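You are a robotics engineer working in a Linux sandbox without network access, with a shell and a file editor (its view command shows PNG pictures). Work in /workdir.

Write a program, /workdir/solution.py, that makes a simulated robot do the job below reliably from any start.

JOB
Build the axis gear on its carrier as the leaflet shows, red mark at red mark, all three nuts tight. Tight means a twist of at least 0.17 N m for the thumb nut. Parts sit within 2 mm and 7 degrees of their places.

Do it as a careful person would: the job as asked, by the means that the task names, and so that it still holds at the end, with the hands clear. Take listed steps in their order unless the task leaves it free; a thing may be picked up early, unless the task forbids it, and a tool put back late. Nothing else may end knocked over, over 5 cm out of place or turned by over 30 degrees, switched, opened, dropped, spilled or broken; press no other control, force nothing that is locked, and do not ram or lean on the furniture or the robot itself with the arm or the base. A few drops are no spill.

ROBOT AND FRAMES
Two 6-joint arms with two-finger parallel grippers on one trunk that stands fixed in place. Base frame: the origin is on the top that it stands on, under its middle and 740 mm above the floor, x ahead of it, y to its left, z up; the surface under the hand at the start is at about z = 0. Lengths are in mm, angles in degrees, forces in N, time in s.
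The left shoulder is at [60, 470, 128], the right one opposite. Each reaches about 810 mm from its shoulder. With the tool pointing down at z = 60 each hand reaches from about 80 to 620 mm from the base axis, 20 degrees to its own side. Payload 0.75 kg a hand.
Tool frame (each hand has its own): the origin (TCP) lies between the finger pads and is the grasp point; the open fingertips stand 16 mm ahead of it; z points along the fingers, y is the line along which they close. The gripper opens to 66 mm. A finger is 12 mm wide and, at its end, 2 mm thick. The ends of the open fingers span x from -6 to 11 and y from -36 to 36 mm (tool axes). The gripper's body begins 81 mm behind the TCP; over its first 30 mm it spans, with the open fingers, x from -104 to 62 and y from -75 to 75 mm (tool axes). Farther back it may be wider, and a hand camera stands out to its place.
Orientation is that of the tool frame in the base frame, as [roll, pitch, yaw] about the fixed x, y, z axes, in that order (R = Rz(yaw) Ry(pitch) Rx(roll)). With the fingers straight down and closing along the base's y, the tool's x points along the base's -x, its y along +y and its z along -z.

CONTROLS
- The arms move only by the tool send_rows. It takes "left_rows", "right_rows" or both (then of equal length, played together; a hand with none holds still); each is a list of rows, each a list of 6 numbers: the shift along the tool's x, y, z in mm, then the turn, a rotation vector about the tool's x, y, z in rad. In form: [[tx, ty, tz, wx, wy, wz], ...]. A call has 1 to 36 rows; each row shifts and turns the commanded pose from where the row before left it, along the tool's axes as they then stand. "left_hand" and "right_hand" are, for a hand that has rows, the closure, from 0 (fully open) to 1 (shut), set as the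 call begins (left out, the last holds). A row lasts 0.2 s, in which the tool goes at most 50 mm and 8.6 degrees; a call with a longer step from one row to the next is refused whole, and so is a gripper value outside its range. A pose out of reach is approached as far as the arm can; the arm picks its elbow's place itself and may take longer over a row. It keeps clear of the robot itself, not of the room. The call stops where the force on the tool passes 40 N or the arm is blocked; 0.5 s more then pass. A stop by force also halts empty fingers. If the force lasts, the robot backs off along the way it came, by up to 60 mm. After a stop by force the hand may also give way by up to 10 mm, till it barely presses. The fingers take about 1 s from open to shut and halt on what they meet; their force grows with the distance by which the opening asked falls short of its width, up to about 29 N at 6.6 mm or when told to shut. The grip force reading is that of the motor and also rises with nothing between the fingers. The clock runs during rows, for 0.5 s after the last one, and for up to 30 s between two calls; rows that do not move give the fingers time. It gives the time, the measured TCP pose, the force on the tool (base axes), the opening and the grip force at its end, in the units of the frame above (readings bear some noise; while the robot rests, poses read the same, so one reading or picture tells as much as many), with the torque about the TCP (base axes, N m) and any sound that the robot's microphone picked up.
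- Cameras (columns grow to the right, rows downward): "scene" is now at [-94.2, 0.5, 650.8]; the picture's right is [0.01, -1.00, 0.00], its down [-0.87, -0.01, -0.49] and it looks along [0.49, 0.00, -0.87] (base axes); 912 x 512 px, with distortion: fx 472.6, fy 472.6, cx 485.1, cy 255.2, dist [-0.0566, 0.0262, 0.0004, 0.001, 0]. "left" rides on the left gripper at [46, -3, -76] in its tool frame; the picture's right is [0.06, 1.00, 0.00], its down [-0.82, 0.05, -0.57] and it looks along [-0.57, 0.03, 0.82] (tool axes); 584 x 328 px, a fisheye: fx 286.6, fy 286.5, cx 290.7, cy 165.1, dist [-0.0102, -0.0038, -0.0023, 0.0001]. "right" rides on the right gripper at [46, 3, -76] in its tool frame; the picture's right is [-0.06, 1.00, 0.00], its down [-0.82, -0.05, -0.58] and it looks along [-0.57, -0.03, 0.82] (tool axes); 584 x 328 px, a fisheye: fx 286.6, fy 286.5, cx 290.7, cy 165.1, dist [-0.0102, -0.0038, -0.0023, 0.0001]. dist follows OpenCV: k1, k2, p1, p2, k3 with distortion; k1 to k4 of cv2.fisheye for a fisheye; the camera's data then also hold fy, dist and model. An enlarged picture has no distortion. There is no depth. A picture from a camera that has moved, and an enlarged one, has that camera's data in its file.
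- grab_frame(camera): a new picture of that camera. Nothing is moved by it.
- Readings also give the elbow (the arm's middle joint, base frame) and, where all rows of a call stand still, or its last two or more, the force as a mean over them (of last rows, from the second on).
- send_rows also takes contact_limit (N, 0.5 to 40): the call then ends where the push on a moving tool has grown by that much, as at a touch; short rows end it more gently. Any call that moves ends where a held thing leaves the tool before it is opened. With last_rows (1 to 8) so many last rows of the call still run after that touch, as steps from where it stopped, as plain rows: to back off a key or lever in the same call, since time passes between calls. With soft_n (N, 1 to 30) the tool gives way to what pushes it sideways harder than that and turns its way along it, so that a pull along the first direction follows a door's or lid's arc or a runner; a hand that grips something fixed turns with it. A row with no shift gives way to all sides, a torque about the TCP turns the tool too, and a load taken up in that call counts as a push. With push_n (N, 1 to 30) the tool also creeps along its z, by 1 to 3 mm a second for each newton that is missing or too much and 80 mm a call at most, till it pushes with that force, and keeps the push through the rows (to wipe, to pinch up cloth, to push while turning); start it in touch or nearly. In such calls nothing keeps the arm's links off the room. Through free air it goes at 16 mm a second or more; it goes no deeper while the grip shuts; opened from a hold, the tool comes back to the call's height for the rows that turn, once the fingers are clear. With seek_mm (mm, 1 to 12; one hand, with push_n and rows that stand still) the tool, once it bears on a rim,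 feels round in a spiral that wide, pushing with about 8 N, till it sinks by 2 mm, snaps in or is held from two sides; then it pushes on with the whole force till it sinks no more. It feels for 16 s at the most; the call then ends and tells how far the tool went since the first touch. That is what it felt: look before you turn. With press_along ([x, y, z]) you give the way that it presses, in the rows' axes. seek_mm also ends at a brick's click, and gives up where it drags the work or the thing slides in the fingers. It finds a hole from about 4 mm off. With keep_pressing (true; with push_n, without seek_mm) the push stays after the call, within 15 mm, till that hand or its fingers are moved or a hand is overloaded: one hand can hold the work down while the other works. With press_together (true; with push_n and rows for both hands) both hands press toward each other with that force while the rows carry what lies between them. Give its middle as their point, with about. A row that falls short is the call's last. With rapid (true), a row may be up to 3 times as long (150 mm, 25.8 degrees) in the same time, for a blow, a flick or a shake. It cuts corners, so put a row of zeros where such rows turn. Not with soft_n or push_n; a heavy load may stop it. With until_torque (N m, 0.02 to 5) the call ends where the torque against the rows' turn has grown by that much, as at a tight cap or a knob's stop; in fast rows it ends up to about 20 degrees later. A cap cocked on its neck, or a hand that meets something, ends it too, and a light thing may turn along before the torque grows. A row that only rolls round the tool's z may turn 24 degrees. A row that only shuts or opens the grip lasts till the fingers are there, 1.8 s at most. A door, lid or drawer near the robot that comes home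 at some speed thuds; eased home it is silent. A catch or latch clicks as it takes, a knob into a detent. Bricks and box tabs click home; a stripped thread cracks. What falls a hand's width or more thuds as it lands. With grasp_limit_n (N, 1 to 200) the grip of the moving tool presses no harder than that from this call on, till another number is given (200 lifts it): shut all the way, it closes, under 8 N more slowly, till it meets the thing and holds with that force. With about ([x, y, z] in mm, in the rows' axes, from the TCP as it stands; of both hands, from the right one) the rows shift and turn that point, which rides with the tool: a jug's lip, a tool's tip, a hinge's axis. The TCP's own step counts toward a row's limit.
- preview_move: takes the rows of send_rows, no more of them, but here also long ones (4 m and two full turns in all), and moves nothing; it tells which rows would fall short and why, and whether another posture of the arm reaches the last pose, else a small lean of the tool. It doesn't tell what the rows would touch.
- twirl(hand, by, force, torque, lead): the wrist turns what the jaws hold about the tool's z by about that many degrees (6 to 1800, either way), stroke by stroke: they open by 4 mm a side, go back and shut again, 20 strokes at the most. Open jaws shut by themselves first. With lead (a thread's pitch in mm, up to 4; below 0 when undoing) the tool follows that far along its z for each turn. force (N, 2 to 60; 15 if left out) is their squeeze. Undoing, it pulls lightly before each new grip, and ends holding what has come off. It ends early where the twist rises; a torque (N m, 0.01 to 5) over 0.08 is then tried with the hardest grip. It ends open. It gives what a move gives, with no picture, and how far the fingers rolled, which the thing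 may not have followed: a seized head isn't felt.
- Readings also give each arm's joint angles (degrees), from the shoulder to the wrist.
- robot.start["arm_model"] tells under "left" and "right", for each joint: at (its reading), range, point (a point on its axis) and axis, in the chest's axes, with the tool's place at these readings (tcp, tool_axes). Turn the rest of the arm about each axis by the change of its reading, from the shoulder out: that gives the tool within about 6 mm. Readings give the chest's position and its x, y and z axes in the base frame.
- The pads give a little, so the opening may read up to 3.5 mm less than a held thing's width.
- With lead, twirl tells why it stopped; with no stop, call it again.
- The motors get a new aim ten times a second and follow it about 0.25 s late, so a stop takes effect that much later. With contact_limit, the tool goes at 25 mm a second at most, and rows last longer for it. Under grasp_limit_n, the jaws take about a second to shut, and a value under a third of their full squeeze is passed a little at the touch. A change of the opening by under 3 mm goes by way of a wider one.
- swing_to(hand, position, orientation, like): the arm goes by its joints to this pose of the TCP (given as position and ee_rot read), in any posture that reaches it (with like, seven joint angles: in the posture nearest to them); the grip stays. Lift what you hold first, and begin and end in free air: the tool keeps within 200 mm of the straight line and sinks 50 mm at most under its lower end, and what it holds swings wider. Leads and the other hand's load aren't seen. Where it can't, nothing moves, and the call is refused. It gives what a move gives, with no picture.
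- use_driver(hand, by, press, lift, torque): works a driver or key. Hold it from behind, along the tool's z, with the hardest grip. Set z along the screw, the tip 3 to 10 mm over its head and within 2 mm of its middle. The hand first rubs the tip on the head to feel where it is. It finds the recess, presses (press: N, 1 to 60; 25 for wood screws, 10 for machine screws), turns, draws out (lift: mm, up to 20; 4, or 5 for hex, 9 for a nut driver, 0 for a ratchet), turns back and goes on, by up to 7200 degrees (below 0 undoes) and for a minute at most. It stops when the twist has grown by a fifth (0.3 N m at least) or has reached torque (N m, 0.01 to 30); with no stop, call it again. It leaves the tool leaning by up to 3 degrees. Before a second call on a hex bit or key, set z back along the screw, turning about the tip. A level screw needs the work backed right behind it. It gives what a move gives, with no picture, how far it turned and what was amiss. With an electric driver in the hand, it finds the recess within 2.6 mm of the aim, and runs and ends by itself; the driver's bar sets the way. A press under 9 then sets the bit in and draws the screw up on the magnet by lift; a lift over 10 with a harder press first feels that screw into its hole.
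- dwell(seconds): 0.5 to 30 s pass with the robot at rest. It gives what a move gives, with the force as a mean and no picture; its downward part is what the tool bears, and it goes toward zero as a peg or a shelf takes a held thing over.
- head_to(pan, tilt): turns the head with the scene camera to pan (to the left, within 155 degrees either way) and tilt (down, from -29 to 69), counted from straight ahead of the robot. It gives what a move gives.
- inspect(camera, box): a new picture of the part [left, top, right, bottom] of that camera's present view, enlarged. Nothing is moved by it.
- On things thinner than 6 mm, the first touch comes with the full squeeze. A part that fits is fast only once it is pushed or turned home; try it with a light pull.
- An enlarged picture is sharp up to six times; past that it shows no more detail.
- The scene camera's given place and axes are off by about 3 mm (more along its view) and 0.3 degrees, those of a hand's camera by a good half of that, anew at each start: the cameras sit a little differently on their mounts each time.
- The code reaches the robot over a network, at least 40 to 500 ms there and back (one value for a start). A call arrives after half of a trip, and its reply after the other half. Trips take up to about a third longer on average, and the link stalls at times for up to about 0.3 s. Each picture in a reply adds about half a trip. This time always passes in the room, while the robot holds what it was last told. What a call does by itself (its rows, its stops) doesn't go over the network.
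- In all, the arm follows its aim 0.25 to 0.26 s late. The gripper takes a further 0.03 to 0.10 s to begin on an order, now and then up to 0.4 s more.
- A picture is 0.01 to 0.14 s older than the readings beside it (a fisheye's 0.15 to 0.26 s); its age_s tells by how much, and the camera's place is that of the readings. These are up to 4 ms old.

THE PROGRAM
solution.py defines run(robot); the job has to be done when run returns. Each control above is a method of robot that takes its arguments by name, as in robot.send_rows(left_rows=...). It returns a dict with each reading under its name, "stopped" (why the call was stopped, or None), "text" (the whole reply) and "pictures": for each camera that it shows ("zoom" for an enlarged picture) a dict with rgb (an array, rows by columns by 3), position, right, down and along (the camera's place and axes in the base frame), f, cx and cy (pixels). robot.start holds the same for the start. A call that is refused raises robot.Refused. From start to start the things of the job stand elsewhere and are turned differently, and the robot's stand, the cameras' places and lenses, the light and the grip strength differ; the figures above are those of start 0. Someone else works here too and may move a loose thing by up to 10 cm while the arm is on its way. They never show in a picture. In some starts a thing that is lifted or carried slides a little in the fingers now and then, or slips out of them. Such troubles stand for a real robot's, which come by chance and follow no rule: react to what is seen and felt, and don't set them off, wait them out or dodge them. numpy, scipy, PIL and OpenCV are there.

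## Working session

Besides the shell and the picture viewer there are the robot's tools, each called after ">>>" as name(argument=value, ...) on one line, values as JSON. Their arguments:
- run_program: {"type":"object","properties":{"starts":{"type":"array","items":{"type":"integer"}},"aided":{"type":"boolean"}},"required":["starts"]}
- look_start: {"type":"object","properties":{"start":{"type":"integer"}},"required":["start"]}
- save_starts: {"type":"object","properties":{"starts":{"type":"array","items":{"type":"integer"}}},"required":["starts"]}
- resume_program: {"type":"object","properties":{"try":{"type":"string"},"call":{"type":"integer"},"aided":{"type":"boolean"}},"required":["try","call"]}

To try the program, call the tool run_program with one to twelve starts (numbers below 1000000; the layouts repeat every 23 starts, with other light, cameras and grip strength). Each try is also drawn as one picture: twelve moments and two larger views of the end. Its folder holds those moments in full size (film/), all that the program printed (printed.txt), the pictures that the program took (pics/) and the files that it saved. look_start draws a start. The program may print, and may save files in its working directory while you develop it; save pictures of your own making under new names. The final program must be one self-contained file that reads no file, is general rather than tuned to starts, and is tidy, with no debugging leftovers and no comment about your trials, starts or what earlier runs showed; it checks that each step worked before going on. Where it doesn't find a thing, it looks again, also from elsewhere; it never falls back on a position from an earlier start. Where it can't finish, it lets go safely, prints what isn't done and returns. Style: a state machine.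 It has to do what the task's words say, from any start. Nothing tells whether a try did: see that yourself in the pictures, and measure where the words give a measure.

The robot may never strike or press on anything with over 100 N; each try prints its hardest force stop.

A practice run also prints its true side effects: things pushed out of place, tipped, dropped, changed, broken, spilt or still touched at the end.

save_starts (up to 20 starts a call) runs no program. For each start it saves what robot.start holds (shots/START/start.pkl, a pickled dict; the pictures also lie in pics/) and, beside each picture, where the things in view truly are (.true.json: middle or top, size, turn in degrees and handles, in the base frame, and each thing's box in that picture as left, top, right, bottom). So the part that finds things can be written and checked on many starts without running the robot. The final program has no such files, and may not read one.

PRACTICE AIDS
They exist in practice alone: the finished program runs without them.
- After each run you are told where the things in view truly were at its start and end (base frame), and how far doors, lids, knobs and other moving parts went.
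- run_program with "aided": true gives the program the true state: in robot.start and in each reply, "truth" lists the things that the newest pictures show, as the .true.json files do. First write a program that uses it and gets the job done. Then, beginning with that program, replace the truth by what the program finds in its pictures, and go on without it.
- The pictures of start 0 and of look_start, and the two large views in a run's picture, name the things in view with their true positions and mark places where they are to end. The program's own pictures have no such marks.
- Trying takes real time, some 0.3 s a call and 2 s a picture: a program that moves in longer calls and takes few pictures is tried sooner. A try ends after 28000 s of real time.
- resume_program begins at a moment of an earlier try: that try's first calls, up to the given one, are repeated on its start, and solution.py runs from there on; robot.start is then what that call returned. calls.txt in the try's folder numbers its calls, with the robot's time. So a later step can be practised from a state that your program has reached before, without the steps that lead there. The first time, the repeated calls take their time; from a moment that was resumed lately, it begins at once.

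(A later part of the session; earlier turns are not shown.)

```bash
cd /workdir; ls; ls src dev runs | head -250; wc -l src/*
```

```text
dev
pics
runs
shots
solution.py
src
start0
dev:
__pycache__
build.py
bundle.py
ckl.py
core.py
dbg.py
kin.py
lib.py
m0.py
mk.py
probe.py
room0.pkl
room1.pkl
room10.pkl
room11.pkl
room2.pkl
room3.pkl
room4.pkl
room5.pkl
room6.pkl
room7.pkl
room8.pkl
room9.pkl
sm.py
src_017
src_019
src_021
t1.py
t10.py
t11.py
t12.py
t13.py
t14.py
t15.py
t16.py
t17.py
t18.py
t19.py
t2.py
t20.py
t21.py
t22.py
t23.py
t3.py
t30.py
t31.py
t32.py
t33.py
t34.py
t35.py
t36.py
t4.py
t40.py
t41.py
t42.py
t43.py
t44.py
t45.py
t46.py
t5.py
t6.py
t7.py
t8.py
t9.py
tmp.py
view.py
x_dev.py
x_exp1.py
x_exp2.py
x_exp3.py
x_exp4.py
x_exp5.py
x_exp6.py
x_fr.py
x_log.py
x_parts.py
x_probe.py
x_survey.py

runs:
003_start4
004_start4
005_start0
006_start0
007_start0
008_start0
009_start0
009_start1
009_start10
009_start11
009_start2
009_start3
009_start4
009_start5
009_start6
009_start7
009_start8
009_start9
010_start0
011_start0
012_start0
012_start1
013_start0
013_start1
013_start3
013_start5
014_start0
014_start1
014_start3
014_start6
015_start0
015_start2
015_start4
015_start5
016_start0
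016_start2
016_start4
016_start5
017_start1
017_start3
017_start6
017_start8
018_start1
018_start10
018_start4
018_start6
019_start100
019_start101
019_start102
019_start103
019_start104
019_start105
019_start106
019_start107
019_start108
019_start109
019_start110
019_start111
020_start115
020_start117
020_start120
020_start122
020_start124
020_start127
020_start128
020_start129
021_start120
021_start122
021_start125
021_start126
021_start130
021_start133
021_start135
021_start136
022_start0
023_start115
023_start120
023_start125
023_start135
024_start108
024_start115
024_start117
024_start120
024_start122
024_start125
024_start128
024_start135

src:
a_geometry.py
b_shapes.py
c_parts.py
d_pictures.py
e_room.py
f_arm.py
g_plan.py
h_job.py
   79 src/a_geometry.py
  115 src/b_shapes.py
  185 src/c_parts.py
  193 src/d_pictures.py
  296 src/e_room.py
  281 src/f_arm.py
  237 src/g_plan.py
  486 src/h_job.py
 1872 total
```

```bash
cd /workdir; cat src/a_geometry.py src/b_shapes.py src/c_parts.py
```

```text
import contextlib
import functools

import numpy as np
import cv2
from scipy.optimize import least_squares
from scipy.spatial.transform import Rotation

UP = np.array([0.0, 0.0, 1.0])


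# ---------------------------------------------------------------- geometry

def turn(vector):
    """Rotation matrix of a rotation vector given in degrees."""
    return cv2.Rodrigues(np.radians(np.asarray(vector, float)))[0]


def turn_of(matrix):
    """Rotation vector, in degrees, of a rotation matrix."""
    return np.degrees(Rotation.from_matrix(matrix[:3, :3]).as_rotvec())


def frame(place=(0, 0, 0), axes=None, yaw=0.0):
    T = np.eye(4)
    T[:3, :3] = turn([0, 0, yaw]) if axes is None else axes
    T[:3, 3] = place
    return T


def inv(T):
    return frame(-T[:3, :3].T @ T[:3, 3], T[:3, :3].T)


def carry(T, points):
    return np.asarray(points, float) @ T[:3, :3].T + T[:3, 3]


def nudge(T, step):
    """T shifted (mm) and turned (degrees) in its own axes."""
    return T @ frame(step[:3], turn(step[3:]))


def step_between(A, B):
    D = inv(A) @ B
    return np.r_[D[:3, 3], turn_of(D)]


def norm(v):
    return np.linalg.norm(v, axis=-1)


def unit(v):
    v = np.asarray(v, float)
    return v / np.maximum(norm(v), 1e-12)[..., None]


def wrap(angle, period=360.0):
    return (angle + period / 2) % period - period / 2


def heading(angle):
    return np.array([np.cos(np.radians(angle)), np.sin(np.radians(angle)), 0.0])


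def bearing(v):
    return float(np.degrees(np.arctan2(v[1], v[0])))


def yaw_of(T):
    return bearing([T[0, 0] + T[1, 1], T[1, 0] - T[0, 1]])


def lean_of(T):
    return float(np.degrees(np.arccos(np.clip(T[2, 2], -1, 1))))


class Trouble(Exception):
    """A step did not go as planned."""
# ---------------------------------------------------------------- shapes

def circle(radius, centre=(0, 0), count=96):
    a = (np.arange(count) + 0.5) * 2 * np.pi / count
    return np.c_[np.cos(a), np.sin(a)] * radius + np.asarray(centre)[:2]


def rectangle(half_x, half_y):
    return np.array([[-1, -1], [1, -1], [1, 1], [-1, 1]], float) * [half_x, half_y]


def dee(radius, flat, centre=(0, 0)):
    outline = circle(radius)
    outline[:, 1] = np.maximum(outline[:, 1], -flat)
    return outline + centre


def resample(outline, spacing, least=16):
    """Evenly spaced points of a closed outline, with their tangents."""
    closed = np.vstack([outline, outline[:1]])
    s = np.r_[0, np.cumsum(norm(np.diff(closed, axis=0)))]
    count = max(least, int(s[-1] / spacing))
    at = (np.arange(count) + 0.5) * s[-1] / count

    def point(t):
        return np.c_[np.interp(t % s[-1], s, closed[:, 0]), np.interp(t % s[-1], s, closed[:, 1])]
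    return point(at), unit(point(at + 0.4) - point(at - 0.4))


class Shape:
    """A body made of upright slabs, with the edges that a camera can see on it.

    Its posts (x, y, radius, top) are a coarse stand-in that the hand keeps clear of.
    """
    CELL = 0.25

    def __init__(self, spacing):
        self.spacing = spacing
        self.points, self.tangents, self.posts = np.zeros((0, 3)), np.zeros((0, 3)), np.zeros((0, 4))
        self.walls, self.slabs = [], []

    def edge(self, outline, z):
        p, t = resample(outline, self.spacing)
        self.points = np.vstack([self.points, np.c_[p, np.full(len(p), z)]])
        self.tangents = np.vstack([self.tangents, np.c_[t, np.zeros(len(p))]])

    def slab(self, outline, z0, z1, holes=()):
        low, high = outline.min(0) - 1, outline.max(0) + 1
        mask = np.zeros(np.ceil((high - low) / self.CELL).astype(int)[::-1] + 1, np.uint8)
        for loop, value in [(outline, 1)] + [(hole, 0) for hole in holes]:
            cv2.fillPoly(mask, [np.round((loop - low) / self.CELL * 16).astype(np.int32)], value, shift=4)
        mask = cv2.erode(mask, cv2.getStructuringElement(cv2.MORPH_ELLIPSE, (5, 5)))
        self.slabs.append((np.r_[low, z0 + 0.3], np.r_[high, z1 - 0.3], mask.astype(bool)))

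    def column(self, outline, z0, z1, holes=()):
        """A slab whose outline is seen against what lies behind it."""
        count = max(2, int((z1 - z0) / self.spacing))
        p, t = resample(outline, 0.5, 64)
        self.walls.append((p, np.c_[t[:, 1], -t[:, 0]], z0 + (np.arange(count) + 0.5) * (z1 - z0) / count))
        self.slab(outline, z0, z1, holes)

    def block(self, outline, z0, z1, holes=()):
        """A column with sharp edges."""
        self.column(outline, z0, z1, holes)
        self.edge(outline, z0)
        for loop in [outline, *holes]:
            self.edge(loop, z1)

    def post(self, places, radius, top):
        for place in np.atleast_2d(places):
            self.posts = np.vstack([self.posts, [place[0], place[1], radius, top]])

    def edges(self, eye):
        """Points and directions of the edges and of the outline as seen from eye."""
        points, tangents = [self.points], [self.tangents]
        for p, n, heights in self.walls:
            facing = ((eye[:2] - p) * n).sum(1) > 0
            for i in np.flatnonzero(facing != np.roll(facing, 1)):
                points.append(np.c_[np.tile((p[i] + p[i - 1]) / 2, (len(heights), 1)), heights])
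                tangents.append(np.tile(UP, (len(heights), 1)))
        return np.vstack(points), np.vstack(tangents)

    def hides(self, points, eye):
        """Which of the points lie behind this body."""
        hidden = np.zeros(len(points), bool)
        ray = eye - points
        ray[np.abs(ray) < 1e-9] = 1e-9
        for low, high, mask in self.slabs:
            a, b = (low - points) / ray, (high - points) / ray
            enter = np.maximum(np.minimum(a, b).max(1), 0)
            leave = np.minimum(np.maximum(a, b).min(1), 1)
            k = np.flatnonzero((enter < leave) & ~hidden)
            if len(k):
                t = enter[k, None] + (leave - enter)[k, None] * np.linspace(0, 1, 16)
                cell = np.round((points[k, None, :2] + t[..., None] * ray[k, None, :2] - low[:2]) / self.CELL).astype(int)
                hidden[k] = mask[cell[..., 1], cell[..., 0]].any(1)
        return hidden


class Tipped:
    """A round shape that is put in another pose."""

    def __init__(self, shape, pose):
        self.shape, self.pose, self.points = shape, pose, carry(pose, shape.points)
        radius, length = shape.posts[0, 2:]
        axis = carry(pose, np.outer(np.linspace(0.15, 0.85, 6), UP * length))
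        self.posts = np.c_[axis[:, :2], np.tile([radius, self.points[:, 2].max()], (6, 1))]

    def edges(self, eye):
        points, tangents = self.shape.edges(carry(inv(self.pose), eye))
        return carry(self.pose, points), tangents @ self.pose[:3, :3].T

    def hides(self, points, eye):
        back = inv(self.pose)
        return self.shape.hides(carry(back, points), carry(back, eye))
# ---------------------------------------------------------------- parts
# Each part's frame lies under its middle and has the base's axes when it is in place; the red marks are at -x.

MIDDLE = np.zeros(3)
STUDS = [heading(a) * 28 for a in (0, 120, 240)]
DISC_HOLES = [heading(a) * 28 for a in range(0, 360, 60)]
PIN_HOLES = [heading(k * 360 / 7 - 90) * 52 for k in range(7)]
THROW = 3.0
SEAT_Z, BOSS_Z, COVER_Z, NUT_Z, SHAFT_Z, STUD_Z = 17.0, 31.2, 65.7, 71.3, 77.0, 81.0


def grid(half_x, half_y, spacing):
    x, y = (np.linspace(-half, half, int(2 * half / spacing) + 2) for half in (half_x, half_y))
    return np.stack(np.meshgrid(x, y), -1).reshape(-1, 2)


def base_shape():
    s = Shape(3.0)
    s.block(rectangle(80, 80), 0, 6)
    s.edge(circle(68), SEAT_Z)
    s.slab(circle(68), 6, SEAT_Z)
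    s.edge(circle(41), BOSS_Z - 1.5)
    s.edge(circle(39.5), BOSS_Z)
    s.slab(circle(41), SEAT_Z, BOSS_Z - 1.2)
    for corner in rectangle(68, 68):
        s.edge(circle(4.15, corner), 9.5)
    s.spacing = 1.5
    for stud in STUDS:
        s.edge(circle(3, stud), STUD_Z)
        s.column(circle(4, stud), BOSS_Z, STUD_Z - 1)
    s.edge(dee(5.9, 4.0), SHAFT_Z)
    s.column(dee(6, 4.1), BOSS_Z, SHAFT_Z)
    s.post(grid(68, 68, 18), 14, 9.5)
    s.post(MIDDLE, 68, SEAT_Z)
    s.post(MIDDLE, 41, BOSS_Z)
    s.post(MIDDLE, 6, SHAFT_Z)
    s.post(STUDS, 4, STUD_Z)
    return s


def tray_shape():
    s = Shape(3.0)
    s.block(rectangle(65, 110), 0, 14.5)
    s.post(grid(54, 99, 16), 13, 14.5)
    return s


def leaflet_shape():
    s = Shape(6.0)
    s.edge(rectangle(148.5, 207.5) + [148.5, 0], 0)
    return s


def ring_shape():
    s = Shape(2.5)
    holes = [circle(6.35, place) for place in PIN_HOLES]
    s.block(circle(67.45), 0, 25, [circle(62.5)])
    s.edge(circle(41.3), 14)
    s.edge(circle(41.3), 0)
    s.slab(circle(64), 0, 14, [circle(41.3)] + holes)
    s.spacing = 1.5
    for hole in holes:
        s.edge(hole, 14)
    s.post(MIDDLE, 67.5, 14)
    s.post(circle(65, count=80), 2.8, 25)
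    return s


def cam_shape(side):
    s = Shape(1.0)
    hole = dee(6.4, 4.35, (0, -side * THROW))
    s.block(circle(12.8), 0, 9.8, [hole])
    s.edge(hole, 0)
    s.post(MIDDLE, 12.8, 10)
    return s


def disc_shape(side):
    t = np.linspace(0, 2 * np.pi, 360, endpoint=False)
    track = 52.8 * np.exp(1j * t) - side * 2.9 * np.exp(7j * t)
    normal = 52.8 * np.exp(1j * t) - 7 * side * 2.9 * np.exp(7j * t)
    outline = track - 7.45 * normal / np.abs(normal)
    s = Shape(2.0)
    s.block(np.c_[outline.real, outline.imag], 0, 10, [circle(13.35)] + [circle(10.4, place) for place in DISC_HOLES])
    s.post(MIDDLE, 43, 10)
    s.post([heading(a + 15 + 15 * side) * 30 for a in range(0, 360, 60)], 18.5, 10)
    return s


def rod_shape(radius, length, chamfer, bore=(), lying=False):
    s = Shape(0.8)
    end = [(radius, chamfer), (radius - chamfer, 0), *bore]
    for r, inward in end:
        s.edge(circle(r), length - inward)
    for r, inward in end if lying else end[:1]:
        s.edge(circle(r), inward + 0.1)
    s.column(circle(radius), chamfer, length - chamfer)
    s.post(MIDDLE, radius, length)
    return s


def sleeve_shape(lying=False):
    return rod_shape(6.94, 34, 1.0, [(4.95, 0), (4.28, 0.7)], lying)


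def pin_shape(lying=False):
    return rod_shape(5.94, 48, 1.5, [], lying)


def cover_shape():
    s = Shape(1.5)
    outline = cv2.convexHull(np.vstack([circle(10.8, stud) for stud in STUDS]).astype(np.float32))[:, 0]
    s.block(outline.astype(float), 0.3, 5.4, [circle(5.0, stud) for stud in STUDS])
    s.edge(circle(10.4), 21)
    s.edge(circle(7.3), 21)
    s.column(circle(11), 6, 20.3)
    s.post(MIDDLE, 25, 6)
    s.post(STUDS + [0.6 * stud for stud in STUDS], 12, 6)
    s.post(MIDDLE, 11, 21)
    return s


def nut_shape():
    s = Shape(1.0)
    s.block(circle(10.9), 16.4, 27.5)
    s.edge(circle(5.1), 28)
    s.edge(circle(6.95), 0.3)
    s.edge(circle(5.0), 0.3)
    s.column(circle(6.95), 0.3, 16.8)
    s.post(MIDDLE, 11, 28)
    return s


class Kind:
    """A sort of part. Its colour shows on the face (radius, height); it looks the same every period degrees."""

    def __init__(self, name, shape, colour, face, period=0.0):
        self.name, self.shape, self.colour, self.period = name, shape, colour, period
        self.face = np.c_[circle(face[0], count=12), np.full(12, face[1])]
        self.radius, self.height = norm(shape.points[:, :2]).max(), shape.points[:, 2].max()
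        self.body = [(shape, np.eye(4))]
        self.part, self.righted, self.pose = self, self, np.eye(4)


class Fallen(Kind):
    """A part that lies on its side or stands on its head; one carry can bring it to the state righted."""

    def __init__(self, state, righted, shape, pose, face, period):
        part = righted.part
        super().__init__(f'{state} {part.name}', Tipped(shape, pose), part.colour, face, period)
        self.part, self.righted, self.pose = part, righted, pose


def on_its_side(kind, slant=0.0):
    return frame([-kind.height / 2, 0, kind.radius - 17 * np.sin(np.radians(slant))], turn([0, 90 - slant, 0]))


BASE = Kind('base', base_shape(), 'black', (55, SEAT_Z), 360)
TRAY = Kind('tray', tray_shape(), 'grey', (40, 14.5), 180)
LEAFLET = Kind('leaflet', leaflet_shape(), 'grey', (1, 0), 360)
RING = Kind('ring', ring_shape(), 'grey', (44, 14), 360 / 7)
GOLD_CAM = Kind('gold cam', cam_shape(-1), 'gold', (11.3, 9.8), 360)
BLACK_CAM = Kind('black cam', cam_shape(1), 'black', (11.3, 9.8), 360)
BLUE_DISC = Kind('blue disc', disc_shape(-1), 'blue', (15.5, 10), 60)
RED_DISC = Kind('red disc', disc_shape(1), 'red', (15.5, 10), 60)
SLEEVE = Kind('sleeve', sleeve_shape(), 'gold', (5.6, 34))
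PIN = Kind('pin', pin_shape(), 'grey', (2.8, 48))
COVER = Kind('cover', cover_shape(), 'green', (9, 21), 120)
NUT = Kind('thumb nut', nut_shape(), 'black', (8, 28))
LYING_SLEEVE = Fallen('lying', SLEEVE, sleeve_shape(True), on_its_side(SLEEVE), (3, 13), 180)
LYING_PIN = Fallen('lying', PIN, pin_shape(True), on_its_side(PIN), (2, 11), 180)
LYING_NUT = Fallen('lying', NUT, NUT.shape, on_its_side(NUT), (3, 17), 360)
SLANTING_NUT = Fallen('slanting', NUT, NUT.shape, on_its_side(NUT, 13.5), (3, 17), 360)
INVERTED_NUT = Fallen('inverted', LYING_NUT, NUT.shape, frame(UP * NUT.height, turn([0, 180, 0])), (8, 12), 0)
SHINY_RODS = [LYING_SLEEVE, LYING_PIN]
FALLEN = SHINY_RODS + [LYING_NUT, SLANTING_NUT, INVERTED_NUT]

# The leaflet's steps: each part with its seat in the base's frame.
STEPS = ([(RING, UP * SEAT_Z),
          (GOLD_CAM, [0, -THROW, BOSS_Z]), (BLUE_DISC, [0, -THROW, BOSS_Z]),
          (BLACK_CAM, [0, THROW, BOSS_Z + 10]), (RED_DISC, [0, THROW, BOSS_Z + 10])]
         + [(SLEEVE, stud + UP * BOSS_Z) for stud in STUDS]
         + [(PIN, hole + UP * SEAT_Z) for hole in PIN_HOLES]
         + [(COVER, UP * COVER_Z)]
         + [(NUT, stud + UP * NUT_Z) for stud in STUDS])
```

```bash
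cd /workdir; cat src/d_pictures.py src/e_room.py
```

```text
# ---------------------------------------------------------------- pictures

EDGE = 3.0


class View:
    """A picture with its lens and the pose (T) that its camera is taken to have."""

    def __init__(self, picture):
        self.rgb = np.ascontiguousarray(picture['rgb'])
        self.size = np.array(self.rgb.shape[1::-1])
        self.focal = np.array([picture['f'], picture.get('fy', picture['f'])], float)
        self.centre = np.array([picture['cx'], picture['cy']], float)
        self.model, self.dist = picture.get('model'), picture.get('dist')
        axes = np.array([picture['right'], picture['down'], picture['along']], float).T
        self.T = frame(picture['position'], Rotation.from_matrix(axes).as_matrix())
        self.covered = np.zeros(self.rgb.shape[:2], np.uint8)

    @functools.lru_cache(5)
    def tone(self):
        return np.sqrt(self.rgb.astype(np.float32) + 6) * 16

    def project(self, points):
        p = carry(inv(self.T), points)
        if self.model == 'fisheye':
            r = np.maximum(norm(p[..., :2]), 1e-9)
            a = np.arctan2(r, p[..., 2])
            xy = p[..., :2] * (a * np.polyval(np.r_[self.dist[::-1], 1], a * a) / r)[..., None]
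        else:
            xy = p[..., :2] / np.maximum(p[..., 2:], 1e-3)
            if self.model is not None:
                k1, k2, p1, p2, k3 = self.dist
                x, y = xy[..., 0], xy[..., 1]
                r = x * x + y * y
                xy = np.stack([x * k + 2 * p1 * x * y + p2 * (r + 2 * x * x),
                               y * k + p1 * (r + 2 * y * y) + 2 * p2 * x * y], -1)
        return xy * self.focal + self.centre

    def cover(self, points):
        """Blanks the hull of these points out of the picture."""
        hull = cv2.convexHull(np.clip(self.project(points), -3000, 3000).astype(np.int32))
        cv2.fillConvexPoly(self.covered, hull, 255)

    def inside(self, pixels, margin=3):
        ok = ((pixels > margin) & (pixels < self.size - 1 - margin)).all(-1)
        ok &= self.sample(pixels, self.covered) == 0
        if self.model == 'fisheye':
            ok &= norm((pixels - self.centre) / self.focal) < 0.98
        return ok

    def box(self, place, radius, aspect=1.0):
        """The box to enlarge so as to see a ball of that radius."""
        half = np.clip(radius * self.focal[0] / norm(place - self.T[:3, 3]), 24, self.size[1] / 2) * np.array([aspect, 1])
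        middle = np.clip(self.project(np.asarray(place, float)), half, self.size - half)
        return [float(v) for v in np.r_[middle - half, middle + half]]

    @staticmethod
    def sample(pixels, image, blend=cv2.INTER_LINEAR):
        count = pixels.size // 2
        rows = np.zeros((count // 1024 + 1, 1024, 2), np.float32)
        rows.reshape(-1, 2)[:count] = pixels.reshape(-1, 2)
        out = cv2.remap(image, rows, None, blend, borderMode=cv2.BORDER_REPLICATE)
        return out.reshape(-1, *image.shape[2:])[:count].reshape(pixels.shape[:-1] + image.shape[2:])

    def visible_edges(self, bodies, T, others=(), anywhere=False):
        """Edge points and directions, in the frame T, of bodies (shape, pose in T) that nothing hides."""
        placed = [(shape, T @ pose) for shape, pose in bodies]
        eye = self.T[:3, 3]
        points, tangents = [], []
        for shape, pose in placed:
            p, t = shape.edges(carry(inv(pose), eye))
            points.append(carry(pose, p))
            tangents.append(t @ pose[:3, :3].T)
        points, tangents = np.vstack(points), np.vstack(tangents)
        keep = np.flatnonzero(self.inside(self.project(points)) | anywhere)
        for shape, pose in placed + list(others):
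            back = inv(pose)
            keep = keep[~shape.hides(carry(back, points[keep]), carry(back, eye))]
        return carry(inv(T), points[keep]), tangents[keep] @ T[:3, :3]

    def across(self, points, tangents):
        """Pixels of edge points and the picture's directions along and across them."""
        pixels = self.project(points)
        along = unit(self.project(points + 0.05 * tangents) - pixels)
        return pixels, along, along[..., ::-1] * [1, -1]

    def profiles(self, points, tangents, reach):
        """Edge strength on a line across each edge point, for whole pixels from -reach to reach."""
        pixels, along, normal = self.across(points, tangents)
        s = np.arange(-reach - 2, reach + 3)
        grid = (pixels[:, None, None] + normal[:, None, None] * s[:, None, None]
                + along[:, None, None] * np.array([-2, -1, 0, 1, 2])[:, None])
        line = self.sample(grid, self.tone()).mean(2)
        slope = (2 * (line[:, 3:-1] - line[:, 1:-3]) + line[:, 4:] - line[:, :-4]) / 8
        return pixels, normal, norm(slope)

    @functools.lru_cache(6)
    def grain(self, sigma):
        """For each pixel, how clearly an edge runs by and which way (as the doubled angle of its normal)."""
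        smooth = cv2.GaussianBlur(self.tone(), (0, 0), sigma)
        gx, gy = (cv2.Sobel(smooth, cv2.CV_32F, *order) * (max(1.0, sigma) / 8) for order in ((1, 0), (0, 1)))
        xx, yy, xy = (cv2.transform(a * b, np.ones((1, 3))) for a, b in ((gx, gx), (gy, gy), (gx, gy)))
        return cv2.GaussianBlur(np.dstack([xx - yy, 2 * xy]) / (xx + yy + EDGE ** 2)[..., None], (0, 0), sigma)


def spots(reach, cell):
    """Level shifts on a grid within the reach."""
    line = np.arange(-(reach // cell), reach // cell + 1) * cell
    shifts = np.stack(np.meshgrid(line, line, [0.0]), -1).reshape(-1, 3)
    return shifts[norm(shifts) <= reach]


def spun(T, yaws):
    """T turned about the upright by each of the yaws."""
    return [frame(T[:3, 3], turn(UP * yaw) @ T[:3, :3]) for yaw in yaws]


def sweep(view, bodies, poses, shifts, cell, others=(), count=1, apart=6.0):
    """The best of the poses, each tried at all the shifts, with their scores."""
    blur = cell * view.focal[0] / norm(poses[0][:3, 3] + shifts.mean(0) - view.T[:3, 3])
    field = view.grain(round(max(2.0, 1.2 * blur)) / 3)
    scores = np.zeros((len(poses), len(shifts)))
    for pose, score in zip(poses, scores):
        points, tangents = view.visible_edges(bodies, frame(shifts.mean(0)) @ pose, others, anywhere=True)
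        stride = len(points) // 160 + 1
        points, tangents = carry(pose, points[::stride]), tangents[::stride] @ pose[:3, :3].T
        for first in range(0, len(shifts) * (len(points) > 0), 250):
            pixels, _, normal = view.across(points + shifts[first:first + 250, None], tangents)
            a, b = np.moveaxis(view.sample(pixels, field), -1, 0)
            x, y = np.moveaxis(normal, -1, 0)
            score[first:first + 250] = ((a * (x * x - y * y) + b * 2 * x * y) * view.inside(pixels)).mean(1)
    best, found = scores.max(0), []
    while len(found) < count and best.max() > 0:
        k = best.argmax()
        found.append((best[k], frame(shifts[k]) @ poses[scores[:, k].argmax()]))
        best[norm(shifts - shifts[k]) < apart] = 0
    return found


def nearest_edges(strength, width):
    """For each profile the offset and the clearness of its best peak near the middle."""
    reach = strength.shape[1] // 2
    a, b, c = strength[:, :-2], strength[:, 1:-1], strength[:, 2:]
    s = np.arange(1 - reach, reach)
    clear = b * b / (b * b + EDGE ** 2) * ((b >= a) & (b > c))
    best = (clear * b ** 0.3 * np.exp(-0.5 * (s / width[:, None]) ** 2)).argmax(1)
    k = np.arange(len(best))
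    a, b, c = a[k, best], b[k, best], c[k, best]
    return s[best] + np.clip(0.5 * (a - c) / np.minimum(a - 2 * b + c, -1e-6), -0.5, 0.5), clear[k, best]


class Fit:
    """The pose T of some bodies that lays their edges on those of the views."""

    def __init__(self, views, bodies, start, spread, others=(), widths=(2.0, 1.0, 0.5, 0.25), prior=None):
        T, prior = start, start if prior is None else prior
        hold = np.diag(1 / np.maximum(np.asarray(spread, float), 1e-3) ** 2)
        self.T, self.share, self.count, self.info = T, 0.0, 0, hold
        for width in widths:
            seen = [(view, *view.visible_edges(bodies, T, others)) for view in views]
            seen = [item for item in seen if len(item[1]) > 3]
            if not seen:
                return
            for _ in range(3):
                J, r, clear, tolerance = map(np.concatenate, zip(*(self.match(*item, T, width) for item in seen)))
                step, offset = np.zeros(6), step_between(prior, T)
                for _ in range(4):
                    agree = clear / (1 + ((r - J @ step) / tolerance) ** 2) ** 2
                    w = agree / (2 * tolerance) ** 2
                    self.info = J.T @ (J * w[:, None]) + hold
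                    step = np.linalg.solve(self.info, J.T @ (w * r) - hold @ offset)
                T = nudge(T, step)
        self.T, self.share, self.count = T, float(agree.mean()), len(agree)

    @staticmethod
    def match(view, points, tangents, T, width):
        world = carry(T, points)
        scale = view.focal[0] / norm(world - view.T[:3, 3])
        width = np.maximum(width * scale, 1.0)
        pixels, normal, strength = view.profiles(world, tangents @ T[:3, :3].T, int(2 * width.max()) + 2)
        offset, clear = nearest_edges(strength, width)
        J = np.stack([((view.project(carry(nudge(T, d), points)) - pixels) * normal).sum(1) / 0.01
                      for d in np.eye(6) * 0.01], 1)
        return J, offset, clear, width * 0.8


def best_fit(view, kind, poses, shifts, spread, others, trust=1.0):
    """The best fit of a part, begun from the first of the poses, which is the likeliest, and from those that a sweep finds."""
    spread = np.array(spread) * [1, 1, 1, 1, 1, bool(kind.period)]
    starts = poses[:1] + [T for _, T in sweep(view, kind.body, poses, shifts, 1, others, count=3, apart=3)]
    fits = [Fit([view], kind.body, T, spread, others, (1.5, 0.7, 0.3, 0.2)) for T in starts]
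    return max(fits, key=lambda fit: fit.share - trust * norm(step_between(poses[0], fit.T).reshape(2, 3)) @ [0.007, 0.004])
# ---------------------------------------------------------------- the table and what stands on it

HUES = {'wood': (0, 0), 'grey': (-0.18, 0.27), 'gold': (0.09, -0.74), 'blue': (-0.61, 0.84),
        'red': (0.93, 0.15), 'green': (-1.05, -0.24)}
COLOUR_BITS = {colour: 1 << k for k, colour in enumerate([*HUES, 'black'])}
SHOULDERS = {'left': np.array([60.0, 470.0, 128.0]), 'right': np.array([60.0, -470.0, 128.0])}
OWN_POSTS = np.array([[x, y, radius, top] for x, y, _ in SHOULDERS.values() for radius, top in ((103, 5), (71, 175))]
                     + [[0, 0, 56, 12], [0, 0, 46, 92], [0, 0, 24, 700]])
TRAY_HOLES_Z = 4.0


def level(points, z=0.0):
    return np.c_[points[:, :2], np.full(len(points), z)]


def upright(T, z=None):
    """T stood straight, at the height z if that is given."""
    return frame([T[0, 3], T[1, 3], T[2, 3] if z is None else z], yaw=yaw_of(T))


def colours_of(view, wood):
    """For each pixel, a bit for each colour that it may show, judged against the wood. Dull steel and shiny black overlap."""
    shade = np.log((cv2.GaussianBlur(view.rgb.astype(np.float32), (0, 0), 1.0) + 4) / np.float32(wood + 4))
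    hue, light = shade[..., [0, 2]] - shade[..., 1:2], shade[..., 1]
    nearest = np.argmin([norm(hue - np.float32(known)) for known in HUES.values()], 0)
    masks = {colour: nearest == k for k, colour in enumerate(HUES)}
    masks['black'], masks['grey'] = masks['grey'] & (light < -0.45), masks['grey'] & (light > -0.9)
    return sum(mask * np.uint8(COLOUR_BITS[colour]) for colour, mask in masks.items())


def close_colours(view):
    """The colours of a hand camera's view, whose warmest quarter is taken to be wood."""
    rgb = view.rgb[::4, ::4].reshape(-1, 3).astype(float)
    warmth = (rgb[:, 0] - rgb[:, 2]) / (rgb[:, 1] + 30) - view.covered[::4, ::4].ravel()
    return colours_of(view, np.median(rgb[warmth >= np.percentile(warmth, 75)], 0))


def coloured(view, colour, points):
    """Whether each point shows that colour."""
    pixels = view.project(points)
    return (view.sample(pixels, view.colours, cv2.INTER_NEAREST) & COLOUR_BITS[colour] > 0) & view.inside(pixels)


def streak(view, kind, T):
    """The pose near T of a shiny lying rod, whose edges are lost in reflections, by the streak of its colour; or None."""
    half = np.array([kind.part.height / 2, kind.part.radius])
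    around = level(grid(*(half + [9, 6]), 0.7), 1.3 * half[1])
    for _ in range(4):
        hits = coloured(view, kind.colour, carry(T, around))
        points = around[hits, :2] @ [1, 1j]
        if len(points) < 50:
            return None
        middle = points.mean()
        T = T @ frame([middle.real, middle.imag, 0], yaw=np.angle(((points - middle) ** 2).sum(), deg=True) / 2)
    off = np.abs(around[:, :2])
    core, ends, halo = (off < half * [1, 0.4]).all(1), off[:, 0] > 0.7 * half[0], (off > half + 3).any(1)
    return T if min(hits[core].mean(), hits[core & ends].mean() + 0.1) - 3 * hits[halo].mean() > 0.55 else None


def turned_to_mark(views, T):
    """The ring's pose turned by whole holes so that its red mark lies at -x, and how plain the mark is."""
    marks = np.array([heading(180 + a) * 65 + UP * 25 for a in np.arange(-2.5, 2.6, 0.5)])
    poses = [nudge(T, [0, 0, 0, 0, 0, k * RING.period]) for k in range(7)]
    redness = np.zeros(7)
    for view in views:
        pixels = view.project(np.array([carry(pose, marks) for pose in poses]))
        rgb = view.sample(pixels, view.rgb).astype(float) + 4
        red = np.log(rgb[..., 0] * rgb[..., 2] / rgb[..., 1] ** 2)
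        redness = np.maximum(redness, ((red - np.median(red)) * view.inside(pixels)).max(1))
    return poses[redness.argmax()], np.diff(np.sort(redness))[-1]


class Thing:
    """A thing of a kind at its pose T."""

    def __init__(self, kind, T, score=1.0):
        self.kind, self.T, self.score = kind, T, score

    @property
    def place(self):
        return self.T[:3, 3]

    @property
    def middle(self):
        return carry(self.T, UP * self.kind.height / 2)

    @property
    def hull(self):
        return carry(self.T, self.kind.shape.points)

    @property
    def posts(self):
        if self.kind is LEAFLET:
            points = carry(self.T, level(grid(148.5, 207.5, 20) + [148.5, 0]))
            return np.c_[points[:, :2], np.full(len(points), 10.0), points[:, 2] + 10]
        own = self.kind.shape.posts
        tops = carry(self.T, own[:, [0, 1, 3]])
        return np.c_[tops[:, :2], own[:, 2], tops[:, 2]]

    def matches(self, other):
        return other.kind is self.kind and norm(other.place - self.place) < 5

    def clashes(self, other):
        a, b = self.posts, other.posts
        return (norm(a[:, None, :2] - b[:, :2]) < a[:, 2:3] + b[:, 2] - 4).any()


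class Room:
    """What is known of the table: the base, the fixed things, the loose parts and those built in.

    Mirages are parts that a close look did not bear out.
    """

    def __init__(self):
        self.base = self.camera_error = None
        self.fixtures, self.loose, self.built = [], [], []
        self.strangers, self.sides = np.zeros((0, 4)), {}
        self.mirages = []

    @property
    def things(self):
        return [self.base] + self.fixtures + self.loose + self.built

    def posts(self, without=None):
        return np.vstack([OWN_POSTS, self.strangers] + [thing.posts for thing in self.things if thing is not without])

    def floor(self, kind, place):
        """The height at which a part rests at that place."""
        trays = [thing for thing in self.fixtures if thing.kind is TRAY]
        on_tray = any((np.abs(carry(inv(tray.T), place)[:2]) < [63, 108]).all() for tray in trays)
        return on_tray * (TRAY_HOLES_Z if kind in (PIN, SLEEVE, NUT) else TRAY.height)

    @contextlib.contextmanager
    def moved(self, part, thing):
        """The room as it would be with that thing in the part's stead."""
        loose = self.loose
        self.loose = [thing if other is part else other for other in loose]
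        yield
        self.loose = loose

    def on_base(self, thing):
        return (np.abs(carry(inv(self.base.T), thing.place)[:2]) < 80).all()

    def screens(self, place, reach, without=None):
        """The bodies near a place, which may hide what is looked for there."""
        return [(thing.kind.shape, thing.T) for thing in self.things
                if thing is not without and norm(thing.place[:2] - place[:2]) < reach + thing.kind.radius]

    def assembly(self):
        """The base with the parts built in, as bodies in its frame."""
        return BASE.body + [(thing.kind.shape, inv(self.base.T) @ thing.T) for thing in self.built]


class Search:
    """Finds loose parts in some views; each view is searched at its share of the places on the table."""
    TABLE = level(grid(345, 600, 1.5) + [315, 0])

    def __init__(self, room, views):
        self.room, self.views = room, views
        places = self.TABLE[(self.TABLE[:, 1] < room.sides['left']) & (self.TABLE[:, 1] > -room.sides['right'])]
        places = places[norm(places - room.base.place) > 80]
        off_middle = np.array([np.abs(view.project(places + UP * 15) / view.size - 0.5).max(1) for view in views])
        self.shares = [places[(off_middle.min(0) < 0.5) & (off_middle.argmin(0) == k)] for k in range(len(views))]

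    def candidates(self, kind):
        """Everything that looks like a part of this kind."""
        found = []
        cell = 3 if kind.radius > 15 else 1.5
        yaws = np.arange(0, kind.period, min(30.0, (200 if kind.radius > 30 else 300) / kind.radius)) if kind.period else [0]
        for view, places in zip(self.views, self.shares):
            places = places[::1 if cell < 2 else 3]
            places = places[coloured(view, kind.colour, places + kind.face[0])]
            places = places[coloured(view, kind.colour, places[:, None] + kind.face[::2]).mean(1) > 0.55]
            if len(places):
                for score, T in sweep(view, kind.body, spun(frame(), yaws), places, cell, count=8, apart=kind.radius * 1.5):
                    if score > 0.2:
                        found += self.closer(view, kind, upright(T, self.room.floor(kind, T[:3, 3])), yaws)
        return found

    def closer(self, view, kind, T, yaws):
        """A list with the part near T, if a closer study bears it out."""
        lying = streak(view, kind, T) if kind in SHINY_RODS else None
        if lying is not None:
            return [Thing(kind, lying, 0.58)]
        near = sweep(view, kind.body, spun(T, [0] if kind.radius > 30 else yaws), spots(6 + round(T[2, 3] / 2), 1), 1)
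        if not near or near[0][0] < 0.3:
            return []
        views = [other for other in self.views if other.inside(other.project(carry(T, kind.face))).any()]
        fit = Fit(views, kind.body, near[0][1], [3, 3, 0.3, 0.1, 0.1, 8 if kind.period else 0.01], widths=(1.5, 0.7))
        T = upright(fit.T, T[2, 3])
        score = max((score for other in views for score, _ in sweep(other, kind.body, [T], spots(0, 1), 1)), default=0)
        face = np.max([coloured(other, kind.colour, carry(T, kind.face)) for other in views or [view]], 0)
        if score < 0.45 or face.mean() < 0.5:
            return []
        return [Thing(kind, turned_to_mark(views, T)[0] if kind is RING else T, score)]

    def add_parts(self, wanted):
        """Adds to the loose parts, the plainest first, till there are as many of each sort as are wanted."""
        room = self.room
        kinds = [kind for kind in [*dict.fromkeys(wanted), *FALLEN] if kind.part in wanted]
        found = [thing for kind in kinds for thing in self.candidates(kind)]
        for thing in found:
            thing.score -= 0.05 * (thing.kind in FALLEN) + 0.12 * sum(map(thing.matches, room.mirages))
        for thing in sorted(found, key=lambda thing: -thing.score):
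            taken = [other for other in room.loose if other.kind.part is thing.kind.part]
            if len(taken) < wanted.count(thing.kind.part) and thing.score > 0.3 and not any(map(thing.clashes, room.loose)):
                room.loose.append(thing)
        return found


class Glance(Search):
    """A search in one picture of a hand camera."""

    def __init__(self, room, view):
        for thing in room.things:
            if thing.kind is not TRAY:
                view.cover(thing.hull)
        view.colours = close_colours(view)
        super().__init__(room, [view])

    def find_part(self, kind):
        """Adds one more part of that sort, if one is to be seen. It is then no stranger any more."""
        room, known = self.room, len(self.room.loose)
        self.add_parts([kind] * (1 + sum(thing.kind.part is kind for thing in room.loose)))
        for part in room.loose[known:]:
            room.strangers = room.strangers[norm(room.strangers[:, :2] - part.place[:2]) > kind.radius + kind.height + 10]


class Survey(Search):
    """A search of the whole table, in a picture of the scene camera and enlarged tiles of it."""
    TILES = [np.array([x, y, 15.0]) for x in (120, 300, 510) for y in (-400, -135, 135, 400)]

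    def __init__(self, room, whole, tiles):
        self.room, self.whole, self.views = room, whole, tiles
        wood = np.median(whole.sample(whole.project(level(grid(200, 400, 15) + [300, 0])), whole.rgb), 0)
        if room.base is None:
            self.find_base()
        for view in [whole] + tiles:
            view.T, view.colours = inv(room.camera_error) @ view.T, colours_of(view, wood)
        self.find_sides()
        self.find_fixtures()
        super().__init__(room, tiles)
        self.shares = [places[whole.inside(whole.project(places))] for places in self.shares]

    def find_base(self):
        """Finds the base, and by it how far the camera's given pose is off."""
        found = sweep(self.whole, BASE.body, spun(frame([290, 0, 0]), range(-18, 19, 6)), spots(240, 4), 4, count=3, apart=30)
        spread = [5, 5, 4, 0.3, 0.3, 5]
        for _, start in found:
            rough = Fit([self.whole], BASE.body, start, spread, widths=(4, 2, 1))
            fit = Fit(self.views, BASE.body, rough.T, spread, widths=(4, 2, 1, 0.5))
            if fit.share > 0.3:
                self.room.base = Thing(BASE, upright(fit.T, 0))
                self.room.camera_error = fit.T @ inv(self.room.base.T)
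                return
        raise Trouble('the base is not to be seen')

    def find_fixtures(self):
        self.room.fixtures = []
        beside = frame(self.room.base.place + [0, -240, 0])
        for score, T in sweep(self.whole, TRAY.body, spun(beside, range(-24, 25, 3)), spots(120, 4), 4):
            fit = Fit(self.views, TRAY.body, T, [5, 5, 0.3, 0.1, 0.1, 5], widths=(4, 2, 1))
            if fit.share > 0.3:
                self.room.fixtures.append(Thing(TRAY, upright(fit.T, 0), fit.share))
        leaning = frame([520, 0, 2], turn([0, -63, 0]))
        for score, T in sweep(self.whole, LEAFLET.body, spun(leaning, range(-24, 25, 3)), level(grid(110, 280, 7)), 7):
            fit = Fit([self.whole], LEAFLET.body, T, [3, 9, 9, 4, 2, 2], widths=(8, 4, 2))
            self.room.fixtures.append(Thing(LEAFLET, fit.T, score))
            self.whole.cover(self.room.fixtures[-1].hull)

    def find_sides(self):
        """How far the table reaches to either side; a wall may stand there."""
        rows = np.array([[[x, y, 0.0] for y in range(0, 1000, 5)] for x in range(300, 601, 30)])
        for side, sign in (('left', 1), ('right', -1)):
            wood = coloured(self.whole, 'wood', rows * [1, sign, 1])
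            stretch = cv2.erode(wood.astype(np.uint8), np.ones((1, 7), np.uint8))
            self.room.sides[side] = np.median((stretch * rows[..., 1]).max(1)) + 15

    def find_parts(self, wanted):
        """Finds the loose parts anew, but for those on the base."""
        self.room.loose = [thing for thing in self.room.loose if self.room.on_base(thing)]
        return self.add_parts(wanted)

    def find_strangers(self):
        """Posts for whatever else is not wood, as tall as the picture allows."""
        view = self.whole
        for thing in self.room.things:
            view.cover(np.vstack([thing.hull + shift for shift in spots(7, 7)]))
        for x, y, radius, top in OWN_POSTS:
            view.cover(np.vstack([level(circle(1.1 * radius + 10, (x, y)), z) for z in (0, min(top, 175))]))
        places = level(grid(290, 600, 9) + [330, 0])
        heights = np.arange(0, 91, 6)
        pixels = view.project(places[:, None] + heights[:, None] * UP)
        solid = ~coloured(view, 'wood', places[:, None] + heights[:, None] * UP) & view.inside(pixels)
        tops = np.cumprod(solid, 1).sum(1) * 6.0
        self.room.strangers = np.c_[places[:, :2], np.full(len(places), 7.0), tops][tops > 6]
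```

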